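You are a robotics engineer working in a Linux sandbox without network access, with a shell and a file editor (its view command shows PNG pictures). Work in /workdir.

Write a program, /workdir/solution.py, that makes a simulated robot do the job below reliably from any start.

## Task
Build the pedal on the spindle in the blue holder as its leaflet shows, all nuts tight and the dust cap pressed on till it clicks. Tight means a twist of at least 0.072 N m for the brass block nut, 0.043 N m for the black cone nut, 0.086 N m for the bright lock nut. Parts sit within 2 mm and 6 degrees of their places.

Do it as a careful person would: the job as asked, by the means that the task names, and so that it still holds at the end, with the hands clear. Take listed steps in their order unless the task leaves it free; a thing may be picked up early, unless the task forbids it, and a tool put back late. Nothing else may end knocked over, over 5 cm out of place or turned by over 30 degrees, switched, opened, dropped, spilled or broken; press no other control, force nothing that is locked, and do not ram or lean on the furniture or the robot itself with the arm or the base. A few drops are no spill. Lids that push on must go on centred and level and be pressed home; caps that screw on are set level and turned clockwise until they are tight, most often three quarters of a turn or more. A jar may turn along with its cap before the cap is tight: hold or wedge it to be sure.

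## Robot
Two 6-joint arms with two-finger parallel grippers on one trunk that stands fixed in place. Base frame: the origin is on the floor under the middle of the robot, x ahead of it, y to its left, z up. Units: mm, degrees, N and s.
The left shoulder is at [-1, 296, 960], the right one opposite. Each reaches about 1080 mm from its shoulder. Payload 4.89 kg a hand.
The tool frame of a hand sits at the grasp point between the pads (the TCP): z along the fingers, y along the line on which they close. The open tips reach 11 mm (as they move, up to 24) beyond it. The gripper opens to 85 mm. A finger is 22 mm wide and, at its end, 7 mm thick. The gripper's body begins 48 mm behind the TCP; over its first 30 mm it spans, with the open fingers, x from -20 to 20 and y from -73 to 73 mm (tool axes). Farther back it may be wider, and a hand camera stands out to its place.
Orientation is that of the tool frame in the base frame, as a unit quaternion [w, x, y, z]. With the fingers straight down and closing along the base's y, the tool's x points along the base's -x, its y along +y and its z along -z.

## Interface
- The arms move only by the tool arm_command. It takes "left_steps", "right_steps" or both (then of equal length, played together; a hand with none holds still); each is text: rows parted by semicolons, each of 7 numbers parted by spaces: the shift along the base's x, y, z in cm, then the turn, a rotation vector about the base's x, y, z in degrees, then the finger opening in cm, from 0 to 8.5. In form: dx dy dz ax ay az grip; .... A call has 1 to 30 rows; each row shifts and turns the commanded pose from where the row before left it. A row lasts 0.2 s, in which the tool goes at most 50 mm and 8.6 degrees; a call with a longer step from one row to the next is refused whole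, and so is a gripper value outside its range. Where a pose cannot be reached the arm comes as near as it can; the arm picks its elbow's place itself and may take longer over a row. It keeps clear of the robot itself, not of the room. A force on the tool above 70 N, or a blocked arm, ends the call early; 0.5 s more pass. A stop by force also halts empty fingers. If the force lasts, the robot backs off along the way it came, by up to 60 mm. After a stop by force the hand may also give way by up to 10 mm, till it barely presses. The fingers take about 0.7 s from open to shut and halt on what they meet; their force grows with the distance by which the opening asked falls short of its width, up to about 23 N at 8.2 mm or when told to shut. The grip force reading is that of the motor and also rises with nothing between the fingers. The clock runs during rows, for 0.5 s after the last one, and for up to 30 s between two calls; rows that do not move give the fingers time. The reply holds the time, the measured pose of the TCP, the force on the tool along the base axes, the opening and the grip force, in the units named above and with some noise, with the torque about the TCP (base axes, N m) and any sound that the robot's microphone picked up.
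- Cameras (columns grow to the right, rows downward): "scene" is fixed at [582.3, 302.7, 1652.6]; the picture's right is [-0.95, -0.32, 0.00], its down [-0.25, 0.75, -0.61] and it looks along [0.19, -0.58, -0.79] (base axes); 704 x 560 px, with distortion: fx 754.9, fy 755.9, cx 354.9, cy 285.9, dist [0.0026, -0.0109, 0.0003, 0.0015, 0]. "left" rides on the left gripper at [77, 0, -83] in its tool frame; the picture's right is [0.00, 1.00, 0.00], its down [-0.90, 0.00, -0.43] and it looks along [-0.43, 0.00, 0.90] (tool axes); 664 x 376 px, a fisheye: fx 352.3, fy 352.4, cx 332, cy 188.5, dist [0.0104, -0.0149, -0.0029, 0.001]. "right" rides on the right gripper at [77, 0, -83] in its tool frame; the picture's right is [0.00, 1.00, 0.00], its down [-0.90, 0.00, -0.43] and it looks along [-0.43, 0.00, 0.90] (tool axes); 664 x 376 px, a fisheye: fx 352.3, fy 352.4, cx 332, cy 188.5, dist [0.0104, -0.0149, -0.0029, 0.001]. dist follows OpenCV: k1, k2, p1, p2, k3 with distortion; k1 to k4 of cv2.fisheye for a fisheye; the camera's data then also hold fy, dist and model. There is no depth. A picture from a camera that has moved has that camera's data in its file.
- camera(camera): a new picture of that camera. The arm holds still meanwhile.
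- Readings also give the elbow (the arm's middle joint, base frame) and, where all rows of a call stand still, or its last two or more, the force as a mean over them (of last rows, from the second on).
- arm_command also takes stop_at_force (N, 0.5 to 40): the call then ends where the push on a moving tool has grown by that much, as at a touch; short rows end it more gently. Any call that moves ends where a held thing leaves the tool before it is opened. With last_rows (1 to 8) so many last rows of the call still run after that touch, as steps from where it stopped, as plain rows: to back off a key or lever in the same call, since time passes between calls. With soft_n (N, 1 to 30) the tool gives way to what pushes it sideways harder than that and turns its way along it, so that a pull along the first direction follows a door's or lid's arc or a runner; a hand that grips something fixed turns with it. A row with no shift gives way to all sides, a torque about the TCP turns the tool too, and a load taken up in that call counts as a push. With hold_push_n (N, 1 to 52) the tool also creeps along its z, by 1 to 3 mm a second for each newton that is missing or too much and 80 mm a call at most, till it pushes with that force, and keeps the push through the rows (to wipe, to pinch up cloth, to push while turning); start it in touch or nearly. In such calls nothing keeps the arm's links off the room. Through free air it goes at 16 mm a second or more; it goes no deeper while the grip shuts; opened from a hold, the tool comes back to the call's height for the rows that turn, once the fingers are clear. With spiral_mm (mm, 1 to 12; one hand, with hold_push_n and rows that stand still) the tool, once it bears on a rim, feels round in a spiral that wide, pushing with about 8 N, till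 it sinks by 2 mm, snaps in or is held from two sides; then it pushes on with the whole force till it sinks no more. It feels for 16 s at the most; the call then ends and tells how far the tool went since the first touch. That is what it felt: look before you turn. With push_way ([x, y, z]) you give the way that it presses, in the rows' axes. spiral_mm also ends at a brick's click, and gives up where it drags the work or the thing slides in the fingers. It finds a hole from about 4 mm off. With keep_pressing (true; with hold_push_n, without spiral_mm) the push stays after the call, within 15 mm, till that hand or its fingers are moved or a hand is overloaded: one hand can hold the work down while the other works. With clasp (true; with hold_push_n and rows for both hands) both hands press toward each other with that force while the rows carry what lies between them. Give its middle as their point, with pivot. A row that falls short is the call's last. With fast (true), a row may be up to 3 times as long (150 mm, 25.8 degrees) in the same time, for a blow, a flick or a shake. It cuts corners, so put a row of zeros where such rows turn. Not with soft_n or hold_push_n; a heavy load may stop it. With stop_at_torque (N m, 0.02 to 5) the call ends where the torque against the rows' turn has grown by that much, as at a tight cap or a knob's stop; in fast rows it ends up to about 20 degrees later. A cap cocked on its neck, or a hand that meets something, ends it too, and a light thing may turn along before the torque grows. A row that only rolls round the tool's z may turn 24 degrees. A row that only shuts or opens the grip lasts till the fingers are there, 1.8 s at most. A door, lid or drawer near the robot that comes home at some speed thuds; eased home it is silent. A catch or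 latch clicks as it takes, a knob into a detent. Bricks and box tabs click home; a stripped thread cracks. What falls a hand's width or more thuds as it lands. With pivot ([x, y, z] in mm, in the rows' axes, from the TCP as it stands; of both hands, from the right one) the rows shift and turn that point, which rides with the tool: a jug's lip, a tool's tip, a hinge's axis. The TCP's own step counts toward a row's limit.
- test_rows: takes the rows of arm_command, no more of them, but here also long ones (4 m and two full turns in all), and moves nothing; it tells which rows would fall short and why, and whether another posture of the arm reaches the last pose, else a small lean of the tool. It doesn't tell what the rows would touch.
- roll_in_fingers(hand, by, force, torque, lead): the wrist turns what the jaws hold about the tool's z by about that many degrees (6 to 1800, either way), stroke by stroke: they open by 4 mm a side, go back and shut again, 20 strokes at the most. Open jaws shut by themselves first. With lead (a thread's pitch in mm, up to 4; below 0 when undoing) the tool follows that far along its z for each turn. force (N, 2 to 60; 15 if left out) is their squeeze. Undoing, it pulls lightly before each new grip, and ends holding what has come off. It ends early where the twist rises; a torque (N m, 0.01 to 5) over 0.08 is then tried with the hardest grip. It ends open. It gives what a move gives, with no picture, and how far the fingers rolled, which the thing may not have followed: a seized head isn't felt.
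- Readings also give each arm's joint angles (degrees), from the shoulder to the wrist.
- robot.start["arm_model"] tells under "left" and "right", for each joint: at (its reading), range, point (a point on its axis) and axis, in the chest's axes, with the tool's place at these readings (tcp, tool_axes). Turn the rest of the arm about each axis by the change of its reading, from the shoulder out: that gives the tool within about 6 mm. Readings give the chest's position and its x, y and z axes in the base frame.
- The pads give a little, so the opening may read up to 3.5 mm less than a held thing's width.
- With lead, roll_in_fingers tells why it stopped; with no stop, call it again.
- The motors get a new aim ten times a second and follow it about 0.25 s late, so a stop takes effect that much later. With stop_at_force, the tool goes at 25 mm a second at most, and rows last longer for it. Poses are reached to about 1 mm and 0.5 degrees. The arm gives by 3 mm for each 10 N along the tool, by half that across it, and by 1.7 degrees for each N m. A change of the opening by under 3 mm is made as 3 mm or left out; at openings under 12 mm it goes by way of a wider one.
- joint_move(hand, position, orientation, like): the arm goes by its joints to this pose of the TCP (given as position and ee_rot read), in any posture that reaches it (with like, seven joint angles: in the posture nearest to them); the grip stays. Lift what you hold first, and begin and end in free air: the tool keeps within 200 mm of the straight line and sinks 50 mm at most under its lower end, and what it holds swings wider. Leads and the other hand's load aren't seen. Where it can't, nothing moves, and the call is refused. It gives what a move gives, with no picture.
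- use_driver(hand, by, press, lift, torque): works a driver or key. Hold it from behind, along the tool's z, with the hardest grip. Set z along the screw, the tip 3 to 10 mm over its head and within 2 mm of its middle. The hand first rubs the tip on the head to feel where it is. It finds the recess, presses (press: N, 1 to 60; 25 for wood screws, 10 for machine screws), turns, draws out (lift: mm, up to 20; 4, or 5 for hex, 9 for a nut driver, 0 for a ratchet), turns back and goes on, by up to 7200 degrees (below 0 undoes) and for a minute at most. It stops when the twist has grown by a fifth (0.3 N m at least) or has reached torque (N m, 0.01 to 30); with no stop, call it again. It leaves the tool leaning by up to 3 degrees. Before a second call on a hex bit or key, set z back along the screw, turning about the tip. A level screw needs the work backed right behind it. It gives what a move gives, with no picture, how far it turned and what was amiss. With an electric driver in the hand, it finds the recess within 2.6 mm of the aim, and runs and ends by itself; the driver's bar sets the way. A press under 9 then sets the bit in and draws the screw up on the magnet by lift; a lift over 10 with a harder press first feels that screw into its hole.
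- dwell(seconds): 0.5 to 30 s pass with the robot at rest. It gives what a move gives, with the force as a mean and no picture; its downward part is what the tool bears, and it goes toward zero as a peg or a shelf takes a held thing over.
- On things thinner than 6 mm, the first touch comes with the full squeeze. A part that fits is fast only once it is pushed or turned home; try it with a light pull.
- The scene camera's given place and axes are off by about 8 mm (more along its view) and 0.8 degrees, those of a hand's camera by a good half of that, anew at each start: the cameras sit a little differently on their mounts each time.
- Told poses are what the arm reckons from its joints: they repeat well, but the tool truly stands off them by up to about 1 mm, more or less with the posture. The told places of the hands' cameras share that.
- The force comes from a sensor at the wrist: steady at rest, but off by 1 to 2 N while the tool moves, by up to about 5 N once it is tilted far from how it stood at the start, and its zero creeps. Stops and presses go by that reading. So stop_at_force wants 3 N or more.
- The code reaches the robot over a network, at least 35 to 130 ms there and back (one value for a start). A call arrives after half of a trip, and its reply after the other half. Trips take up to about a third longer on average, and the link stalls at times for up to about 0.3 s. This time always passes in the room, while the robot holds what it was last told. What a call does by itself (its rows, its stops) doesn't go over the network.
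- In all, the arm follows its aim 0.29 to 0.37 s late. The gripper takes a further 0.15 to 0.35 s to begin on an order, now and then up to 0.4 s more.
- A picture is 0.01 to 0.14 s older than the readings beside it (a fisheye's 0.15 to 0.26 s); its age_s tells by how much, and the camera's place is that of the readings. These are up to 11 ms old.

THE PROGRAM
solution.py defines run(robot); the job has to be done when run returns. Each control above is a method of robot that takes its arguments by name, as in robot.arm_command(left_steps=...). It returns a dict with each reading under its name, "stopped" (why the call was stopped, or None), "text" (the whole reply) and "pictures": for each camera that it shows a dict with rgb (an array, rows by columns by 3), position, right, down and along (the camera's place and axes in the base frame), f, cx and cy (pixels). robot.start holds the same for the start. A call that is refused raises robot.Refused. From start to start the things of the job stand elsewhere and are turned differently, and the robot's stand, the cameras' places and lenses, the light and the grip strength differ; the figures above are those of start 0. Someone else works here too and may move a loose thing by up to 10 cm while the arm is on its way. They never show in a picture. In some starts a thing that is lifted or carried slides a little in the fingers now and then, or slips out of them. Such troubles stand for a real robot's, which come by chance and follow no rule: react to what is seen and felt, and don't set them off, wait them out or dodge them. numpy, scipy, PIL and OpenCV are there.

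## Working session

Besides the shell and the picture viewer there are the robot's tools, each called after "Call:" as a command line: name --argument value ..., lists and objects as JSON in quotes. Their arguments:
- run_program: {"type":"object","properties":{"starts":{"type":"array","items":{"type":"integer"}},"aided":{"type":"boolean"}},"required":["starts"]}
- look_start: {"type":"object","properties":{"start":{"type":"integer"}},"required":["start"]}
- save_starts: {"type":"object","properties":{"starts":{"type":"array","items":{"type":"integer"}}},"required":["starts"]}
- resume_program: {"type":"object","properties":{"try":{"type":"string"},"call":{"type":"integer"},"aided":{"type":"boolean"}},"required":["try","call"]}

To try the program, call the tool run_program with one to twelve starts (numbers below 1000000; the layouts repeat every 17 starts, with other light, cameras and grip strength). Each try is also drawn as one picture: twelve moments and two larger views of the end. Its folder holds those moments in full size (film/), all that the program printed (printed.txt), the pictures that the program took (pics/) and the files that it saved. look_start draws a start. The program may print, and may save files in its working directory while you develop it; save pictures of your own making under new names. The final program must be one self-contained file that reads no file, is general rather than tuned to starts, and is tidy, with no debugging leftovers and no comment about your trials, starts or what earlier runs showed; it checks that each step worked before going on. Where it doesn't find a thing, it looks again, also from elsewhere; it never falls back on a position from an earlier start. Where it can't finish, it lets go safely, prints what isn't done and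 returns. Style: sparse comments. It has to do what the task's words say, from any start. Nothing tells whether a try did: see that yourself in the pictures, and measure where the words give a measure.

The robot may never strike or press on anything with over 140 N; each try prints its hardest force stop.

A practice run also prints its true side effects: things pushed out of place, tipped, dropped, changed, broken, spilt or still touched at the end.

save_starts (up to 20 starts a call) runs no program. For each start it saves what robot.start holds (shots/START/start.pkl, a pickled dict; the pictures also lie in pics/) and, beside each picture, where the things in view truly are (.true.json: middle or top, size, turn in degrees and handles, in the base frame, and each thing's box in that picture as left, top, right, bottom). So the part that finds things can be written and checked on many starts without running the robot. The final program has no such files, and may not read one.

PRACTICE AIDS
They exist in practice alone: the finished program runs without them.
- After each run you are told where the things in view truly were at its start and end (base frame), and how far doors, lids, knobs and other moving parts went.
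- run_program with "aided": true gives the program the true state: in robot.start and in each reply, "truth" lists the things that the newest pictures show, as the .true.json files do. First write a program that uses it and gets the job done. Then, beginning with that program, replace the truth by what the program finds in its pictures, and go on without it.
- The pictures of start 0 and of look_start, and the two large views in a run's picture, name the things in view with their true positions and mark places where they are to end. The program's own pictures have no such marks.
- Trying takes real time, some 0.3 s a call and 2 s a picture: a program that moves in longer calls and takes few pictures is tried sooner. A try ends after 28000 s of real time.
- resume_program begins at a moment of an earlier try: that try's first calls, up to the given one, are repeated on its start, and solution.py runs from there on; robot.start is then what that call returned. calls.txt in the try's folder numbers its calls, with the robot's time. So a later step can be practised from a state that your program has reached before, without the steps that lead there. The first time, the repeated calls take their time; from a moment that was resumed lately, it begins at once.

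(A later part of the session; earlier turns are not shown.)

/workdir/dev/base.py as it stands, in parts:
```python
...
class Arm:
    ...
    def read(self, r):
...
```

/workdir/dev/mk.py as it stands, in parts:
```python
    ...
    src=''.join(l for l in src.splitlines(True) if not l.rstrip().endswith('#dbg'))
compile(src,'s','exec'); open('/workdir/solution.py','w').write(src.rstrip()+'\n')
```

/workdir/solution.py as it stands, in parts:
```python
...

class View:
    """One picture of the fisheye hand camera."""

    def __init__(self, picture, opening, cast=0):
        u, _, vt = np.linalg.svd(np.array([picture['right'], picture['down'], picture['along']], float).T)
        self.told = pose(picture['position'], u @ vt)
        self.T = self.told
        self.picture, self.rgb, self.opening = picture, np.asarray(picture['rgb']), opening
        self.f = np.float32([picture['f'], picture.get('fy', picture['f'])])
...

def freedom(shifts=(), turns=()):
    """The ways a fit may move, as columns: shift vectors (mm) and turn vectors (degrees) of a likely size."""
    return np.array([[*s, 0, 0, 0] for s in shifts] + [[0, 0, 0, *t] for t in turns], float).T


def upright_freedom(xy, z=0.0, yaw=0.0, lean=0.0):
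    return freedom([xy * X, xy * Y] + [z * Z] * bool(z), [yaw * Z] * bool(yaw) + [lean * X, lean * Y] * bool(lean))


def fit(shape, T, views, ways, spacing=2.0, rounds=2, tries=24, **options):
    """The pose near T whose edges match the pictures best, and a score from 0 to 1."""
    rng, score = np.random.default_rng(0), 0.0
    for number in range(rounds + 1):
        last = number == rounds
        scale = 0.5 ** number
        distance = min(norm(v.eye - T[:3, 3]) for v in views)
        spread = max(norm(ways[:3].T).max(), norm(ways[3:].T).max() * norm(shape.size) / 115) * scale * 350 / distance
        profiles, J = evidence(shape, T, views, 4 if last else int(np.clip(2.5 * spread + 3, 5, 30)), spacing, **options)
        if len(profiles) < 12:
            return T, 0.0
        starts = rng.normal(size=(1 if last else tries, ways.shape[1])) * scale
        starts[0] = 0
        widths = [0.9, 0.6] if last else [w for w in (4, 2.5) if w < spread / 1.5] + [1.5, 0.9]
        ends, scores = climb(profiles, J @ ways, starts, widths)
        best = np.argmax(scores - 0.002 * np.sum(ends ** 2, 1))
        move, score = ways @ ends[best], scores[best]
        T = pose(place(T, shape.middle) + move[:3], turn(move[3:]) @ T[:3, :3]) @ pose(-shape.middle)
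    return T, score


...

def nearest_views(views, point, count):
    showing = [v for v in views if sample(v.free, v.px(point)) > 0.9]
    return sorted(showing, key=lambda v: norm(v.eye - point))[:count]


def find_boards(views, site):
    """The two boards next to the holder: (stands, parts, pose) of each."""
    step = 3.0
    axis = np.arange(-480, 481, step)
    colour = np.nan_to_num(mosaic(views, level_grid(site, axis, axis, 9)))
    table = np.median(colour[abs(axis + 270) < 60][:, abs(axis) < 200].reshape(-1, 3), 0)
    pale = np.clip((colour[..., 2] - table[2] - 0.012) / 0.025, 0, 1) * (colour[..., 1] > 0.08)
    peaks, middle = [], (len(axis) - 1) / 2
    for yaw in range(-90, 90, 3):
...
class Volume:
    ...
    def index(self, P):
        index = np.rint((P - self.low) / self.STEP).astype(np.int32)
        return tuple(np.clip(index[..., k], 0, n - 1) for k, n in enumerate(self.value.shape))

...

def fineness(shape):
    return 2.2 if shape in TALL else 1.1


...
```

View /tmp/h114c.png

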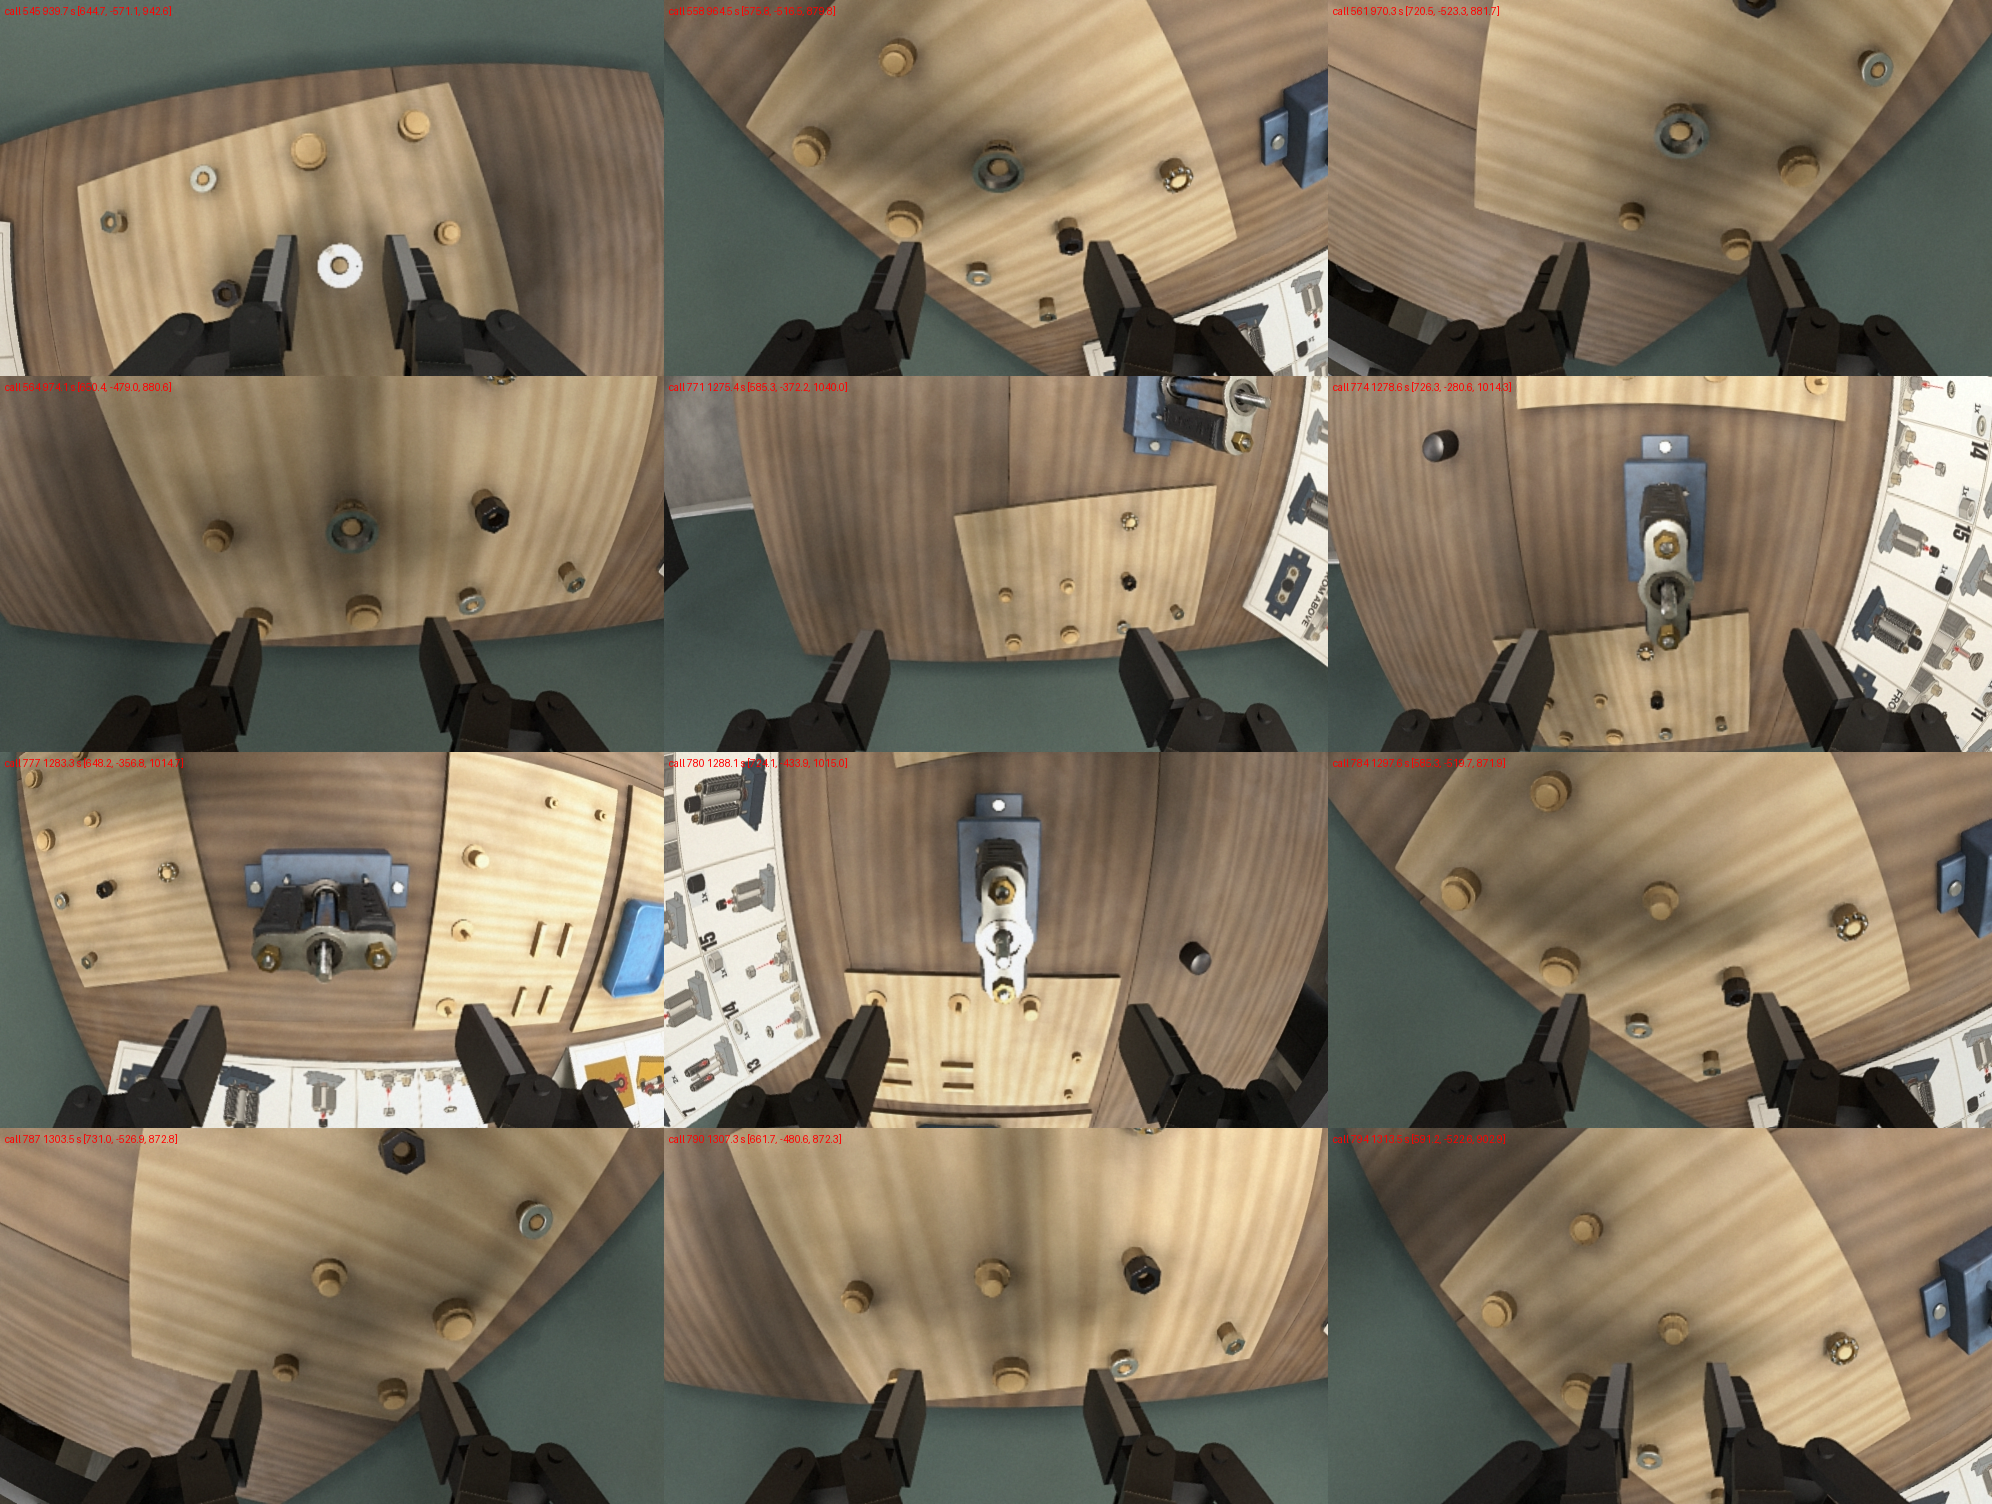

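```bash
cd /workdir; sed -n 1015,1432p solution.py
```

```text
def best_fit(shape, guesses, views, shift, angle, others=()):
    views = nearest_views(views, place(guesses[0], shape.middle), 6)
    if not views:
        return guesses[0], 0.0
    fits = [fit(shape, T, views, any_freedom(shape, T, shift, angle), spacing=1.6 * fineness(shape), rounds=1, tries=12, others=others) for T in guesses]
    T = max(fits, key=lambda found: found[1])[0]
    return fit(shape, T, views, any_freedom(shape, T, shift / 2, angle / 2), spacing=1.15 * fineness(shape), rounds=1, others=others)


# ---------------------------------------------------------------- keeping clear of things

class Part:
    def __init__(self, name, shape, T):
        self.name, self.shape, self.T, self.home = name, shape, T, T
        self.fitted = self.doubtful = self.checked = False
        self.sightings, self.misses = [], []  # since it was last held: where it seemed to be, and the grasps that failed

    @property
    def middle(self):
        return place(self.T, self.shape.middle)


@functools.lru_cache(200)
def hand_boxes(opening):
    """Low and high corners, in the tool frame, of boxes that cover the gripper and its camera."""
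    half, tip = opening / 2, pad_tip(opening)
    elbow, knuckle = np.array([55.2 + 7 * np.sqrt(opening / 85), -63.5 - 0.28 * opening]), np.array([half + 25.7, tip - 51])
    finger = [(11, half, half + 7, tip - 38, tip), (8, half + 7, half + 12, tip - 45, tip - 6),
              (20.5, half - 1, half + 31, -60, tip - 39), (20.5, max(half - 10, 0), half + 31, -60, -38),
              (15, 30, elbow[0] + 9, -98, elbow[1])]
    finger += [(15, y - 9, y + 9, z - 9, z + 9) for y, z in np.linspace(elbow, knuckle, 5)]
    boxes = [((-x, min(s * y0, s * y1), z0), (x, max(s * y0, s * y1), z1)) for x, y0, y1, z0, z1 in finger for s in (-1, 1)]
    boxes += [((-21, -44, -80), (21, 44, -47)), ((-33, -44, -100), (33, 44, -79)), ((-41, -41, -150), (41, 41, -98)),
              ((-59, -20, -122), (-34, 20, -79)), ((65, -17, -112), (99, 17, -79)), ((37, -11, -128), (82, 11, -97))]
    return np.array(boxes, float)


def corners(boxes):
    return np.concatenate([np.stack([boxes[:, i, 0], boxes[:, j, 1], boxes[:, k, 2]], -1)
                           for i, j, k in itertools.product((0, 1), repeat=3)])


class World:
    """What stands where, and how clear of it the arm would be."""
    FAR = 15.0

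    def __init__(self, kin):
        self.kin, self.holder, self.site, self.table = kin, None, None, None
        self.fixed, self.parts, self.boards, self.walls, self.bad_spots = [], [], [], [], []
        self.leaflets, self.tree_key, self.last_tree = np.zeros((0, 3)), None, None

    def support(self, P):
        """The height of the table, board or holder under points."""
        height = np.full(np.shape(P)[:-1], self.table)
        for shape, T in [(BOARD, T) for T in self.boards] + [(HOLDER_BLOCK, self.holder)]:
            over = shape.distance(place(inv(T), P) * [1, 1, 0] + 4 * Z) < 0
            height = np.where(over, self.table + shape.size[2], height)
        return height

    def solids(self, skip=()):
        return self.fixed + [(p.shape, p.T) for p in self.parts if p not in skip and p.T is not None]

    def points(self, skip=()):
        P = np.vstack([place(T, shape.skin) for shape, T in self.solids(skip)] + [self.leaflets])
        return P[P[:, 2] > self.table + 1].astype(np.float32)

    def taken(self, part, T):
        """Whether a part at T would have its middle in the spindle or in another part."""
        point = place(T, part.shape.middle)
        things = [(SPINDLE, self.holder)] + [(p.shape, p.T) for p in self.parts if p is not part and p.T is not None]
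        return any(shape.distance(place(inv(at), point)) < 0.3 or norm(place(at, shape.middle) - point) < 5 for shape, at in things)

    def free_spots(self, part):
        """Places on the table in front of the holder: first those with room round them and far from its edge."""
        spots = level_grid(self.site, np.arange(-320, -120, 45), np.arange(-90, 300, 45)).reshape(-1, 3)
        P = self.points([part])
        free = cKDTree(np.vstack([P] + self.bad_spots)[:, :2]).query(spots[:, :2])[0]
        tall = cKDTree(P[P[:, 2] > self.table + 27, :2]).query(spots[:, :2])[0]
        worth = np.minimum(free, 100) + np.minimum(tall, 170) - norm(spots - place(self.site, [-180, 60, 0])) / 5
        worth -= np.maximum(-185 - place(inv(self.site), spots)[:, 0], 0) ** 2 / 90
        return [spots[i] for i in np.argsort(-worth) if free[i] > 62 and spots[i, 0] > 385]

    def tree(self):
        """A search tree of the points of all things, built anew when a part has moved."""
        key = tuple(np.round(p.middle / 2).tobytes() for p in self.parts if p.T is not None), len(self.leaflets)
        if key != self.tree_key:
            self.tree_key, self.last_tree = key, cKDTree(self.points()[::2])
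        return self.last_tree

    def room(self, poses):
        """How far the arm's links stay from the walls, the table and the things on it; negative out of reach."""
        elbow, wrist1, wrist2, centre, _ = self.kin.solve(poses)[2]
        fore, along = unit(elbow - wrist1), poses[..., :3, 2]
        links = np.stack([elbow, wrist1, wrist2, centre, (wrist1 + wrist2) / 2, (wrist2 + centre) / 2, centre + 60 * along,
                          wrist1 + 70 * fore, wrist1 + 140 * fore, wrist1 + 210 * fore], -2)
        radii = np.array([66, 68, 66, 64, 54, 52, 52, 56, 56, 56])
        gap = np.minimum(links[..., 2] - self.table, self.tree().query(links, distance_upper_bound=110)[0]) - radii
        for inward, offset in self.walls:
            gap = np.minimum(gap, links @ inward - offset - 54)
        return np.where(self.kin.reaches(poses), gap.min(-1), -99)

    def clearance(self, poses, opening, P, load=None, floor=-99.0):
        """The least gap between the hand, with its load (shape, place in the hand), and the points P, table or walls."""
        boxes, least = hand_boxes(opening).astype(np.float32), self.FAR
        outer, low, high = corners(boxes), boxes[:, 0].min(0) - self.FAR, boxes[:, 1].max(0) + self.FAR
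        for T in np.reshape(poses, (-1, 4, 4)):
            ends = place(T, outer)
            least = min([least, ends[:, 2].min() - self.table] + [(ends @ inward).min() - offset for inward, offset in self.walls])
            q = (P - T[:3, 3].astype(np.float32)) @ T[:3, :3].astype(np.float32)
            near = q[(q[:, 2] < high[2]) & (q[:, 2] > low[2])]
            near = near[((near[:, :2] > low[:2]) & (near[:, :2] < high[:2])).all(1), None]
            if len(near):
                outside = np.maximum(boxes[:, 0] - near, near - boxes[:, 1])
                least = min(least, (norm(np.maximum(outside, 0)) + np.minimum(outside.max(-1), 0)).min())
            if load is not None:
                least = min(least, load[0].distance(place(inv(load[1]), q), self.FAR).min(),
                            place(T @ load[1], load[0].skin)[:, 2].min() - self.table)
            if least < floor:
                break
        return least


# ---------------------------------------------------------------- moving and looking

OVERVIEWS = [[(450, -250, 0, 10), (600, -330, 0, 5), (620, -170, -40, 5)],
             [(400, -100, 0, 10), (520, -380, 20, 10), (680, -250, 0, 15)]]
SURVEY = [(-290, 220, 0, -10), (-290, 60, 0, -10), (-290, -90, 0, -10), (-150, -90, 0, -10), (-150, 60, 0, -10),
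          (-150, 220, 0, -10), (-30, 200, 0, 5), (-20, 60, 0, 0), (-20, -90, 0, 0), (70, -90, 0, 5), (70, 60, 0, 10),
          (70, 200, 0, 20), (20, 130, 90, 0), (-140, 130, 90, 0), (-140, 60, -90, 0), (40, 60, -90, 0),
          (20, -100, -90, 5), (-140, -100, -90, 5)]


class Worker:
    """The right arm with its camera, in the world that it has seen."""

    def __init__(self, robot):
        self.robot, self.arm = robot, Arm(robot, 'right')
        self.world = World(self.arm.kin)
        self.told_mount = self.mount = inv(self.arm.T) @ View(robot.start['pictures']['right'], 85).told
        self.cast = np.zeros(3, np.float32)
        self.held = self.hold = self.grasp = None
        self.first_pictures = []

    def look(self):
        self.arm.rows(np.zeros(3))
        return self.view_of(self.robot.camera(camera='right')['pictures']['right'], self.arm.width)

    def view_of(self, picture, opening):
        return View(picture, opening, self.cast).mount(self.told_mount, self.mount)

    def look_from(self, T):
        if self.arm.line(T):
            raise Failed('the arm was stopped while looking round')
        return self.look()

    def survey_views(self, variant=0):
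        """Pictures of the whole bench; each variant takes them from other places."""
        site, views = self.world.site, []
        self.arm.fingers(85)
        for ahead, left, yaw, pitch in SURVEY:
            T = site @ pose([ahead - 35 * variant, left + 25 * variant, 220], hand_rot(yaw + (-40, 0, 40)[(variant + 1) % 3], pitch))
            T[0, 3] = max(T[0, 3], 400)
            if self.world.table is None:
                views.append(self.look_from(T))
            elif self.route(T):
                self.travel(T)
                views.append(self.look())
        return views

    def survey(self):
        """Finds the holder, calibrates the camera and maps the bench."""
        world, views = self.world, []
        Arm(self.robot, 'left').line(pose([430, 330, 1150], DOWN))
        for places in OVERVIEWS:
            views += [self.look_from(pose([x, y, 1120], hand_rot(yaw, pitch))) for x, y, yaw, pitch in places]
            table = find_table_height(views)
            self.cast = self.cast + colour_cast(views, table)
            for view in views:
                view.cast = self.cast
            guesses = find_holder(views, table)
            if guesses:
                break
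        for guess in guesses:
            world.site = guess @ pose(R=rz(-90))
            near = self.survey_views() + [self.look_from(world.site @ pose([0, 0, 185], hand_rot(yaw))) for yaw in (-90, 0, 90)]
            views += near
            self.mount = calibrate(views, self.told_mount)
            for view in views:
                view.mount(self.told_mount, self.mount)
            holder, score = fit(HOLDER, guess, nearest_views(views, guess[:3, 3], 8), upright_freedom(8, 8, 4), 4, rounds=3)
            if score > 0.4:
                break
        else:
            raise Failed('the blue holder was not found')
        holder = self.feel_height(holder)
        for view in views:
            view.mount(self.told_mount, self.mount)
        world.holder, world.site, world.table = holder, holder @ pose(R=rz(-90)), holder[2, 3]
        world.fixed.append((HOLDER, holder))
        for side in (-1, 1):
            edge = find_wall(views, world.site, side)
            if edge is not None:
                inward = -side * world.site[:3, 1]
                world.walls.append((inward, inward @ world.site[:3, 3] - edge))
        world.leaflets = find_leaflets(views, world.site)
        boards = find_boards(views, world.site) or find_boards(views + self.survey_views(1), world.site)
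        if not boards:
            raise Failed('the boards with the parts were not found')
        for stands, parts, T in boards:
            world.boards.append(T)
            world.fixed += [(BOARD, T), (stands, T)]
            world.parts += [Part(name, shape, T @ at) for name, shape, at in parts]
        world.parts += [Part('frame', FRAME, None), Part('tread block', BLOCK, None), Part('tread block', BLOCK, None),
                        Part('dust cap', CAP, None)]
        self.find_missing(near)
        if any(part.T is None for part in world.parts):
            self.find_missing(near + self.survey_views(1))
        self.first_pictures = [view.picture for view in views[:3] + near]

    def revisit(self):
        """The survey's pictures taken anew, with what has changed in them apart from the parts whose places are known."""
        world, views = self.world, []
        stands = [(stands, T) for (stands, _), T in zip(BOARDS, world.boards)]
        known = np.vstack([place(T, shape.skin) for shape, T in stands + [(p.shape, p.T) for p in world.parts if p.T is not None]])
        self.arm.fingers(85)
        for picture in self.first_pictures:
            old = self.view_of(picture, 85)
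            if self.route(old.tool):
                self.travel(old.tool)
                views.append(self.look().compare(old, world.table + 8, known))
        return views

    def feel_height(self, holder):
        """Touches the spindle's tip, and corrects the heights of the holder and the camera by that."""
        arm = self.arm
        arm.fingers(0)
        tip = holder @ pose([0, 0, SPINDLE_TOP + pad_tip(0)], hand_rot(0))
        arm.line(shifted(tip, 8 * Z), step=8)
        touched = arm.line(shifted(tip, -5 * Z), step=0.8, stop_at_force=3)
        error = arm.p[2] - tip[2, 3]
        arm.shift(40 * Z, step=14)
        if not touched or abs(error) > 3:
            return holder
        self.mount = pose(-error * Z) @ self.mount
        return shifted(holder, error * Z)

    def find_missing(self, views, least=0.41):
        """Searches the views for the frame, blocks or cap whose place isn't known."""
        world, compared = self.world, np.ndim(views[0].changed) > 0
        low, high = world.site[:3, 3] + [-390, -310, 0], world.site[:3, 3] + ([360, 440, 106] if compared else [260, 330, 106])
        behind = np.vstack([world.leaflets + d * world.site[:3, 0] for d in range(0, 120, 4)])
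        for shape, cue, surround, guess in ((BLOCK, grey_cue, 21, block_guesses), (CAP, grey_cue, 21, cap_guesses),
                                            (FRAME, thin_cue, 9, frame_guesses)):
            missing = [part for part in world.parts if part.T is None and part.shape is shape and part is not self.held]
            if not missing:
                continue
            volume = Volume(views, cue, surround, low, high)
            if not compared:
                volume.erase(behind[behind[:, 2] < high[2]], 2)
            for known, T in world.solids():
                if known in (BLOCK, CAP):
                    volume.erase(place(T, known.skin), 3)
            volume.erase(world.points())
            fits = [best_fit(shape, guesses, views, 3, 4) for guesses in guess(volume, len(missing) + 3)]
            found = distinct([T for T, score in sorted(fits, key=lambda f: -f[1]) if score > least], shape.middle, 15, len(missing))
            for part, T in zip(missing, found):
                part.T, part.doubtful = T @ end_for_end(shape) if shape is BLOCK and T[2, 2] < 0 else T, True

    def load(self):
        return None if self.held is None else (self.held.shape, self.hold)

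    def route(self, goal):
        """A clear way to goal: straight if it is short or high, else up, across and down, or by way of the free front."""
        world, start, opening = self.world, self.arm.T, max(self.arm.grip, self.arm.width)
        P, load = world.points([self.held]), self.load()
        need = min(7.0, *[world.clearance(T, opening, P, load) - 0.7 for T in (start, goal)])
        if world.clearance(goal, opening, P, load) < 0.7 or world.room(goal) < 0:
            return None
        lifted = lambda T, z: shifted(T, Z * max(z - T[2, 3], 0))
        routes = [[start, goal]] * int(norm((goal - start)[:2, 3]) < 130)
        for z in world.table + np.array([135, 175, 210, 250, 290]):
            routes.append([start, lifted(start, z), lifted(goal, z), goal])
        for z in world.table + np.array([130, 190, 240, 290]):
            for yaw in (0, 90, -90):
                front = world.site @ pose([-130, 60, max(z - world.table, 190)], hand_rot(yaw))
                for inward in (0, 50):
                    ends = [shifted(lifted(T, z), -inward * world.site[:3, 0]) for T in (start, goal)]
                    routes.append([start, ends[0], front, ends[1], goal])
        for stops in routes:
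            fine = np.concatenate([world.kin.path(a, b, 8, 3) for a, b in zip(stops, stops[1:])])
            inner = np.minimum(norm(fine[:, :3, 3] - start[:3, 3]), norm(fine[:, :3, 3] - goal[:3, 3])) > 25
            if (world.room(fine).min() > min(0, world.room(start) - 1) and world.clearance(fine, opening, P, load, need) >= need
                    and world.clearance(fine[inner], opening, P, load, need) >= min(need + 3, 7)):
                return stops
        return None

    def travel(self, goal):
        stops = self.route(goal)
        if stops is None:
            raise Failed('there is no clear way for the arm')
        legs = [self.world.kin.path(a, b, 25) for a, b in zip(stops, stops[1:])]
        legs = [np.concatenate([leg[1:], leg[-1:]]) for leg in legs if not np.allclose(leg[0], leg[-1], atol=0.02)]
        if legs and self.arm.follow(np.concatenate([self.arm.T[None]] + legs)[:-1]):
            raise Failed('the arm was stopped on its way')
        if norm(self.arm.p - goal[:3, 3]) > 5:
            raise Failed('the arm fell short of its goal')

    def viewpoints(self, point, first):
        """Clear tool poses from which the camera sees a point, with the way that each looks."""
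        world = self.world
        P = world.points([self.held])
        P = P[norm(P - point) < 400]
        for steep, reach in ((55, 150), (40, 175), (70, 200), (40, 220), (55, 240), (25, 240)):
            for yaw in sorted(range(-180, 180, 30), key=lambda yaw: abs(wrap(yaw - first)) + abs(yaw) / 2):
                T = pose(R=hand_rot(yaw, 72 - steep))
                T[:3, 3] = point - reach * (rz(yaw) @ turn(Y * steep) @ X) - T[:3, :3] @ self.mount[:3, 3]
                if world.room(T) > 5 and world.clearance(T, 60, P) >= 10:
                    yield yaw, T

    def views_of(self, point, count, first=None, part=None):
        """Pictures of a point from different sides, where no other thing than part hides it."""
        self.arm.fingers(60)
        views, taken = [], []
        others = [(shape, inv(T)) for shape, T in self.world.solids([part])
                  if part and not part.fitted and shape.size[2] > 30 and shape.distance(place(inv(T), point)) > 1]
        for yaw, T in self.viewpoints(point, bearing(-self.arm.T[:3, 0]) if first is None else first):
            eye = place(T, self.mount[:3, 3])
            if (all(abs(wrap(yaw - other)) >= 60 for other in taken)
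                    and not any(shape.hides(place(back, [point]), place(back, eye))[0] for shape, back in others) and self.route(T)):
                self.travel(T)
                views.append(self.look())
                taken.append(yaw)
                if len(views) == count:
                    break
        if not views:
            raise Failed('there is no place to look from')
        self.make_room()
        return views

    def make_room(self):
        """Rises until the fingers have room to open and shut."""
        P = self.world.points([self.held])
        for T in stretch(self.arm.T, Z, 120, 20):
            if min(self.world.clearance(T, opening, P) for opening in (0, 30, 85)) >= 7 and self.route(T):
                self.travel(T)
                break

    def measure(self, part, views):
        """The pose near its last one that suits a loose part best in close views, and how well."""
        world, shape = self.world, part.shape
        others = [(s, T) for s, T in world.solids([part]) if s.size[2] > 30 and norm(T[:3, 3] - part.middle) < 150]
        starts = [part.T] + [part.T @ end_for_end(shape)] * (shape in (CAP, LOWER_CUP, UPPER_CUP))
        fits = [fit(shape, T, views, any_freedom(shape, T, 2.5, 3), fineness(shape), others=others) for T in starts]
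        if max(shape.size) < 30 and max(score for _, score in fits) < 0.6:
            starts = [pose(part.middle, R) @ pose(-shape.middle) for R in resting_turns(shape) + tipped_turns(shape)]
            fits.append(best_fit(shape, starts, views, 3, 7, others))
        T, score = max(fits, key=lambda found: found[1])
        if shape in REVERSIBLE and T[2, 2] < 0:
            T = T @ end_for_end(shape)
        if shape in ROUND and abs(T[2, 2]) < 0.97:
            T = T @ pose(R=rz(bearing(T[2, :2])))
        if T[2, 2] > 0.97:
            bases = [world.support(T[:3, 3])] + [part.T[2, 3]] * int(part.T[2, 2] > 0.99999)
            base = min(bases, key=lambda z: abs(z - T[2, 3]))
            level = pose([*place(T, shape.middle)[:2], base], swing(T[:3, 2], Z) @ T[:3, :3])
            level, level_score = fit(shape, level, views, upright_freedom(1, 0, 2 * (shape not in ROUND)), fineness(shape), others=others)
            if level_score > score - 0.05:
                T, score = level, level_score
        return T, score

    def inspect(self, part, least):
        """Measures a loose part's pose from close by; tells whether it is there."""
        count = 2 if part.shape in (BLOCK, BARREL) or part.shape in TALL and part.T[2, 2] > 0.99 else 3
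        T, score = self.measure(part, self.views_of(part.middle, count, part=part))
        # A small part is easily mistaken, so a place counts for less each time that the hand got nothing there.
        fruitless = sum(norm(point - place(T, part.shape.middle)) < 8 for point in part.sightings)
        if score < least or part.shape not in TALL and (score < least + 0.12 * (fruitless - 1) or self.world.taken(part, T)):
            return False
        part.T, part.doubtful = T, False
        part.sightings.append(part.middle)
        return True

    def at_home(self, part, views):
        """Whether a part shows at its place on a board about as plainly as it did in the survey."""
        first = [self.view_of(picture, 85) for picture in self.first_pictures]
        lots = [nearest_views(lot, part.home[:3, 3], 6) or lot for lot in (first, views)]
        then, now = (fit(part.shape, part.home, lot, upright_freedom(1), fineness(part.shape))[1] for lot in lots)
        return now > 0.8 * then

    def locate(self, part):
        """Makes sure where a loose part is: from close by where it was last, else by searching the bench."""
        world, last = self.world, part.T
        if last is not None and self.inspect(part, 0.36 if part.shape in TALL else 0.42):
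            return
        for attempt in range(3):
            part.T = None
            views = self.revisit() if attempt < 2 or part.home is not None else self.survey_views(1) + self.survey_views(2)
            for other in world.parts:
                if other.T is not None and not other.fitted and other.home is None:
                    if best_fit(other.shape, [other.T], views, 1.5, 2)[1] < 0.3:
                        other.T = None
            self.find_missing(views, 0.41 - 0.04 * attempt)
            if part.home is None:
                guesses = [part.T]
            elif self.at_home(part, views):
                part.T, part.doubtful = part.home, False
                return
            else:
                found = [(match, *best_fit(part.shape, poses, views, 2, 3)) for match, poses in dropped_guesses(part.shape, views, world, 8)]
                guesses = [T for match, T, score in sorted(found, key=lambda f: -f[0] - f[2])
                           if match + score > 0.55 - 0.12 * attempt and not world.taken(part, T)][:3 + attempt]
            for part.T, least in [(T, 0.34 - 0.03 * attempt) for T in guesses + [last]] + [(part.home, 0.45)] * (attempt == 0):
                if part.T is not None and self.inspect(part, least):
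                    return
        part.T, part.sightings = None, []
        raise Lost('the %s was not found' % part.name)
# ---------------------------------------------------------------- taking hold
```

```bash
cd /workdir; grep -n "^def \|^class \|^BOARD\|^[A-Z_]*STANDS" solution.py | sed -n 1,90p | tr '\n' ';'; echo; python - <<'E'
import re
s=open('/workdir/solution.py').read()
for n in ['def find_boards','def fit(','def nearest_views','def upright_freedom','def freedom','def fineness','class View']:
    i=s.index(n); j=s.index('\n\n\n',i); print(s[i:j]); print()
i=s.index('\nBOARD ='); print(s[i-200:i+2600])
E
grep -n "world.boards\|\.home\|world.fixed\|self.boards\|self.fixed" solution.py
```

```text
17:class Failed(Exception):;21:class Slipped(Failed):;25:class Hopeless(Exception):;29:class Lost(Hopeless):;35:def unit(v):;40:def norm(v):;44:def turn(degrees):;48:def turn_of(R):;52:def rz(degrees):;56:def wrap(angle, period=360.0):;60:def bearing(v):;64:def angle_between(a, b):;68:def swing(a, b):;76:def pose(p=(0, 0, 0), R=np.eye(3)):;82:def inv(T):;86:def place(T, P):;90:def shifted(T, d):;94:def hand_rot(yaw=0.0, pitch=0.0):;99:def grid(*axes):;103:def sphere(count):;110:def sample(image, uv):;121:class Kinematics:;185:class Arm:;250:def pad_tip(opening):;255:class View:;342:def seen(views, P):;351:def share(views, cue, P):;357:def mosaic(views, P):;365:def matched_rays(views):;382:def epipolar_errors(cameras, matches):;390:def calibrate(views, told):;407:def polygon_distance(q, corners):;420:def extruded(flat, height):;424:def segment(a, b, spacing):;432:def circle(radius, z, spacing, at=(0, 0)):;438:class Lathe:;463:class Prism:;490:class Frustum:;512:class Shape:;576:def rod(radius, z0, z1, at=(0, 0)):;580:def tube(inner, outer, z0, z1, at=(0, 0)):;584:def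 box(x, y, z0, z1, at=(0, 0)):;588:def chamfered(x, y, cut):;593:def arc(radius, first, last, count, at=(0, 0)):;598:def hexagon(flats):;604:def edge_profiles(view, uv, normal, offsets):;615:def projected(view, P, D):;624:def evidence(shape, T, views, reach, spacing, others=(), masked=True):;641:def climb(profiles, J, starts, widths, prior=1.0):;659:def freedom(shifts=(), turns=()):;664:def upright_freedom(xy, z=0.0, yaw=0.0, lean=0.0):;668:def fit(shape, T, views, ways, spacing=2.0, rounds=2, tries=24, **options):;729:BOARD = Shape(box(260, 180, 0, 9));736:SMALL_BOARD_STANDS = Shape(*[rod(radius, 9, T[2, 3], T[:2, 3]);740:LARGE_BOARD_STANDS = Shape(*[rod(10, 9, 12, (x, -61.3)) for x in (-44, 21, 100)], *[rod(2.6, 12, 28, (x, -61.3)) for x in (21, 100)],;743:BOARDS = [(SMALL_BOARD_STANDS, SMALL_BOARD_PARTS), (LARGE_BOARD_STANDS, LARGE_BOARD_PARTS)];749:def level_grid(T, xs, ys, z=0.0):;753:def find_table_height(views):;764:def colour_cast(views, table):;770:def find_holder(views, table):;787:def nearest_views(views, point, count):;792:def find_boards(views, site):;828:def find_wall(views, site, side):;837:def find_leaflets(views, site):;853:def grey_cue(view):;858:def thin_cue(view, size=27):;864:class Volume:;919:def distinct(poses, middle, gap, count):;928:def rings(radius, heights, count=6):;932:def end_for_end(shape):;936:def block_guesses(volume, count):;942:def cap_guesses(volume, count):;950:def frame_guesses(volume, count):;963:def resting(shape, R):;968:def resting_turns(shape):;978:def tipped_turns(shape):;983:def dropped_guesses(shape, views, world, count):;1007:def any_freedom(shape, T, shift, angle):;1012:def fineness(shape):;1016:def best_fit(shape, guesses, views, shift, angle, others=()):;1027:class Part:;1039:def hand_boxes(opening):;1053:def corners(boxes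):;1058:class World:;1148:class Worker:;1441:class Grasp:;1449:def level_grasp(width, height, depth, yaw, lean, cost=0.0, shallow=False):;1459:def upright_grasps(shape):;1484:def pinch_lines(shape):;1508:def pinches(shape, T, floor):;
def find_boards(views, site):
    """The two boards next to the holder: (stands, parts, pose) of each."""
    step = 3.0
    axis = np.arange(-480, 481, step)
    colour = np.nan_to_num(mosaic(views, level_grid(site, axis, axis, 9)))
    table = np.median(colour[abs(axis + 270) < 60][:, abs(axis) < 200].reshape(-1, 3), 0)
    pale = np.clip((colour[..., 2] - table[2] - 0.012) / 0.025, 0, 1) * (colour[..., 1] > 0.08)
    peaks, middle = [], (len(axis) - 1) / 2
    for yaw in range(-90, 90, 3):
        turned = cv2.warpAffine(pale, cv2.getRotationMatrix2D((middle, middle), -yaw, 1), pale.shape)
        inner, outer = cv2.blur(turned, (59, 85)), cv2.blur(turned, (67, 93))
        match = inner - (outer * 67 * 93 - inner * 59 * 85) / (67 * 93 - 59 * 85)
        for i, j in np.argwhere((match == ndimage.maximum_filter(match, 41)) & (match > 0.3)):
            peaks.append((match[i, j], site @ pose(R=rz(yaw)) @ pose([axis[i], axis[j], 0])))
    places = []
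    for _, T in sorted(peaks, key=lambda peak: -peak[0]):
        if norm(T[:3, 3] - site[:3, 3]) < 380 and all(norm(T[:3, 3] - other[:3, 3]) > 170 for other in places):
            places.append(T)
    options = [T @ pose(R=rz(yaw)) for T in places[:3] for yaw in (0, 180)]
    found = []
    for stands, parts in BOARDS:
        spots = np.array([place(at, shape.middle) for _, shape, at in parts])
        ring = np.column_stack([arc(24, 0, 315, 8), np.zeros(8)])
        patch = np.column_stack([arc(4, 0, 300, 6), np.zeros(6)])
        marks = [np.nan_to_num(abs(mosaic(views, place(T, spots[:, None] + patch))[..., :2]
                                   - np.median(mosaic(views, place(T, spots[:, None] + ring)), 1)[:, None, :2])).sum(-1).mean(1)
                 for T in options]
        quality = [np.minimum(mark, 0.3).mean() for mark in marks]
        if not options or max(quality) < 0.15:
            return None
        T = options[int(np.argmax(quality))]
        T, _ = fit(BOARD, T, nearest_views(views, T[:3, 3], 8), upright_freedom(4, 1, 2), spacing=8)
        found.append((stands, parts, shifted(T, Z * (site[2, 3] - T[2, 3]))))
    return found

def fit(shape, T, views, ways, spacing=2.0, rounds=2, tries=24, **options):
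    """The pose near T whose edges match the pictures best, and a score from 0 to 1."""
    rng, score = np.random.default_rng(0), 0.0
    for number in range(rounds + 1):
        last = number == rounds
        scale = 0.5 ** number
        distance = min(norm(v.eye - T[:3, 3]) for v in views)
        spread = max(norm(ways[:3].T).max(), norm(ways[3:].T).max() * norm(shape.size) / 115) * scale * 350 / distance
        profiles, J = evidence(shape, T, views, 4 if last else int(np.clip(2.5 * spread + 3, 5, 30)), spacing, **options)
        if len(profiles) < 12:
            return T, 0.0
        starts = rng.normal(size=(1 if last else tries, ways.shape[1])) * scale
        starts[0] = 0
        widths = [0.9, 0.6] if last else [w for w in (4, 2.5) if w < spread / 1.5] + [1.5, 0.9]
        ends, scores = climb(profiles, J @ ways, starts, widths)
        best = np.argmax(scores - 0.002 * np.sum(ends ** 2, 1))
        move, score = ways @ ends[best], scores[best]
        T = pose(place(T, shape.middle) + move[:3], turn(move[3:]) @ T[:3, :3]) @ pose(-shape.middle)
    return T, score

def nearest_views(views, point, count):
    showing = [v for v in views if sample(v.free, v.px(point)) > 0.9]
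    return sorted(showing, key=lambda v: norm(v.eye - point))[:count]

def upright_freedom(xy, z=0.0, yaw=0.0, lean=0.0):
    return freedom([xy * X, xy * Y] + [z * Z] * bool(z), [yaw * Z] * bool(yaw) + [lean * X, lean * Y] * bool(lean))

def freedom(shifts=(), turns=()):
    """The ways a fit may move, as columns: shift vectors (mm) and turn vectors (degrees) of a likely size."""
    return np.array([[*s, 0, 0, 0] for s in shifts] + [[0, 0, 0, *t] for t in turns], float).T

def fineness(shape):
    return 2.2 if shape in TALL else 1.1

class View:
    """One picture of the fisheye hand camera."""

    def __init__(self, picture, opening, cast=0):
        u, _, vt = np.linalg.svd(np.array([picture['right'], picture['down'], picture['along']], float).T)
        self.told = pose(picture['position'], u @ vt)
        self.T = self.told
        self.picture, self.rgb, self.opening = picture, np.asarray(picture['rgb']), opening
        self.f = np.float32([picture['f'], picture.get('fy', picture['f'])])
        self.middle = np.float32([picture['cx'], picture['cy']])
        self.k = np.float32(picture['dist'])
        self.tool, self.changed, self.cast = None, 1.0, cast
        self.free = self.open = np.ones(self.rgb.shape[:2], np.float32)

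    def soft(self):
        return cv2.GaussianBlur(self.rgb.astype(np.float32), (0, 0), 0.6)

    @property
    def colour(self):
        red, green, blue = np.log(self.soft() + 8).transpose(2, 0, 1)
        return np.dstack([(red + green + blue) / 3, red - blue, green - (red + blue) / 2]) - self.cast

    @functools.lru_cache(8)
    def slopes(self):
        soft = self.soft()
        level = 32 * (cv2.GaussianBlur(soft, (0, 0), 4) + 25)
        return cv2.Scharr(soft, -1, 1, 0) / level, cv2.Scharr(soft, -1, 0, 1) / level

    @property
    def eye(self):
        return self.T[:3, 3]

    def bend(self, t):
        t2, k = t * t, self.k
        return 1 + t2 * (k[0] + t2 * (k[1] + t2 * (k[2] + t2 * k[3])))

    def local_px(self, q):
        r = np.sqrt(q[..., 0] ** 2 + q[..., 1] ** 2) + 1e-9
        t = np.minimum(np.arctan2(r, q[..., 2]), 1.4)
        return q[..., :2] * (t * self.bend(t) / r)[..., None] * self.f + self.middle

    def px(self, P):
        P = np.asarray(P)
        T = self.T.astype(np.float32) if P.dtype == np.float32 else self.T
        return self.local_px((P - T[:3, 3]) @ T[:3, :3])

    def local_ray(self, uv):
        a = (np.asarray(uv, float) - self.middle) / self.f
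        t = d = norm(a) + 1e-12
        for _ in range(5):
            t = d / self.bend(t)
        return np.concatenate([a * (np.sin(t) / d)[..., None], np.cos(t)[..., None]], -1)

    def ray(self, uv):
        return self.local_ray(uv) @ self.T[:3, :3].T

    def mount(self, told_mount, true_mount):
        """Places the camera by its calibrated mount and masks the fingers."""
        self.tool = self.told @ inv(told_mount)
        self.T = self.tool @ true_mount
        self.free = np.zeros(self.rgb.shape[:2], np.float32)
        self.free[2:-2, 2:-2] = 1
        half, tip = self.opening / 2, pad_tip(self.opening)
        for side in (-1, 1):
            for x, ys, zs in ((11.5, (half - 0.3, half + 7.5), (tip - 38, tip + 0.5)),
                              (9, (half + 6, half + 13), (tip - 45, tip - 4)),
                              (21, (half - 1, half + 34), (tip - 70, tip - 39))):
                corners = grid(np.linspace(-x, x, 3), side * np.array(ys), np.linspace(*zs, 4)).reshape(-1, 3)
                outline = cv2.convexHull(np.round(self.px(place(self.tool, corners))).astype(np.int32))
                cv2.fillConvexPoly(self.free, outline, 0)
        self.free = self.open = cv2.erode(self.free, np.ones((3, 3), np.uint8))
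        return self

    def compare(self, old, height, known):
        """Marks what has changed since an older picture from the same place, leaving out the known points."""
        ray = self.ray(grid(*map(np.arange, self.free.shape))[..., ::-1])
        uv = old.px(self.eye + ray * (self.eye[2] - height) / np.maximum(-ray[..., 2:], 0.1))
        before, kernel = sample(old.colour, uv), np.ones((3, 3), np.uint8)
        now = self.colour - np.median((self.colour - before)[::4, ::4], (0, 1))
        more, less = np.maximum(now - cv2.dilate(before, kernel), 0), np.maximum(cv2.erode(before, kernel) - now, 0)
        self.changed = np.clip((more @ np.float32([0.3, 2, 2]) + less @ np.float32([1, 2, 2]) - 0.04) / 0.1, 0, 1)
        self.open = self.free * cv2.erode(sample(old.free, uv), kernel)
        for u, v in np.unique(np.round(self.px(known) / 2).astype(int), axis=0) * 2:
            cv2.circle(self.open, (int(u), int(v)), 4, 0, -1)
        return self

)],
                                        *[rod(4.5, 5, 7, (x, 0)) for x in (-57, 57)],
                                        *[rod(2.1, 25, 37, (x, y)) for x in (-28, 28) for y in (-13.2, 13.2)])
BOARD = Shape(box(260, 180, 0, 9))

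# Each board's stands, and the parts on them: name, shape and place on the board.
SMALL_BOARD_PARTS = [('dust seal', SEAL, pose([-95, -64, 17])), ('ball cage', CAGE, pose([-95, 1, 17])),
                     ('ball cage', CAGE, pose([30, 65, 17])), ('lower cup', LOWER_CUP, pose([-32, -64, 17])),
                     ('upper cup', UPPER_CUP, pose([-32, 1, 13])), ('washer', WASHER, pose([30, -65, 17])),
                     ('cone nut', CONE_NUT, pose([30, 0, 17], rz(90))), ('lock nut', LOCK_NUT, pose([95, -55, 17], rz(90)))]
SMALL_BOARD_STANDS = Shape(*[rod(radius, 9, T[2, 3], T[:2, 3])
                             for (_, _, T), radius in zip(SMALL_BOARD_PARTS, (9.5, 7, 7, 10, 5.5, 5.5, 5.5, 5.5))])
LARGE_BOARD_PARTS = [('barrel', BARREL, pose([-44, -61.3, 12])), ('end plate', PLATE, pose([27, 34.7, 18], rz(90))),
                     ('brass nut', BRASS_NUT, pose([-99, 65.7, 17], rz(90))), ('brass nut', BRASS_NUT, pose([-99, 5.7, 17], rz(90)))]
LARGE_BOARD_STANDS = Shape(*[rod(10, 9, 12, (x, -61.3)) for x in (-44, 21, 100)], *[rod(2.6, 12, 28, (x, -61.3)) for x in (21, 100)],
                           *[box(32, 6, 9, 18, (x, y)) for x in (27, 98) for y in (18.3, 51.8)],
                           *[rod(5, 9, 17, (-99, y)) for y in (5.7, 65.7)])
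BOARDS = [(SMALL_BOARD_STANDS, SMALL_BOARD_PARTS), (LARGE_BOARD_STANDS, LARGE_BOARD_PARTS)]
LEAFLET_LEAN = 30.0


# ---------------------------------------------------------------- finding the bench

def level_grid(T, xs, ys, z=0.0):
    return place(T, grid(xs, ys, [z])[:, :, 0])


def find_table_height(views):
    heights = np.arange(600, 900, 6.0)
    spread = []
    for z in heights:
        stack = seen(views, level_grid(pose(), np.arange(450, 900, 8), np.arange(-550, 0, 8), z))[..., 0]
        stack = stack[:, np.isfinite(stack).all(0)]
        stack -= stack.mean(1, keepdims=True)
        spread.append(np.minimum(stack.std(0), 0.15).mean() if stack.shape[1] > 300 else 1)
    return heights[np.argmin(spread)] - 4


def colour_cast(views, table):
    """What to take off the colours so that the table's wood has its usual ones."""
    colour = mosaic(views, level_grid(pose(), np.arange(450, 900, 8), np.arange(-550, 0, 8), table))
    return np.float32([0, np.nanpercentile(colour[..., 1], 60) - 0.33, np.nanpercentile(colour[..., 2], 25) - 0.012])


def find_holder(views, table):
    """Rough places of blue things on the table that have the holder's size, the likeliest first."""
    step = 3.0
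    P = level_grid(pose(), np.arange(300, 1150, step), np.arange(-800, 400, step),
1029:        self.name, self.shape, self.T, self.home = name, shape, T, T
1064:        self.fixed, self.parts, self.boards, self.walls, self.bad_spots = [], [], [], [], []
1070:        for shape, T in [(BOARD, T) for T in self.boards] + [(HOLDER_BLOCK, self.holder)]:
1076:        return self.fixed + [(p.shape, p.T) for p in self.parts if p not in skip and p.T is not None]
1214:        world.fixed.append((HOLDER, holder))
1225:            world.boards.append(T)
1226:            world.fixed += [(BOARD, T), (stands, T)]
1238:        stands = [(stands, T) for (stands, _), T in zip(BOARDS, world.boards)]
1401:        lots = [nearest_views(lot, part.home[:3, 3], 6) or lot for lot in (first, views)]
1402:        then, now = (fit(part.shape, part.home, lot, upright_freedom(1), fineness(part.shape))[1] for lot in lots)
1412:            views = self.revisit() if attempt < 2 or part.home is not None else self.survey_views(1) + self.survey_views(2)
1414:                if other.T is not None and not other.fitted and other.home is None:
1418:            if part.home is None:
1421:                part.T, part.doubtful = part.home, False
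1427:            for part.T, least in [(T, 0.34 - 0.03 * attempt) for T in guesses + [last]] + [(part.home, 0.45)] * (attempt == 0):
```

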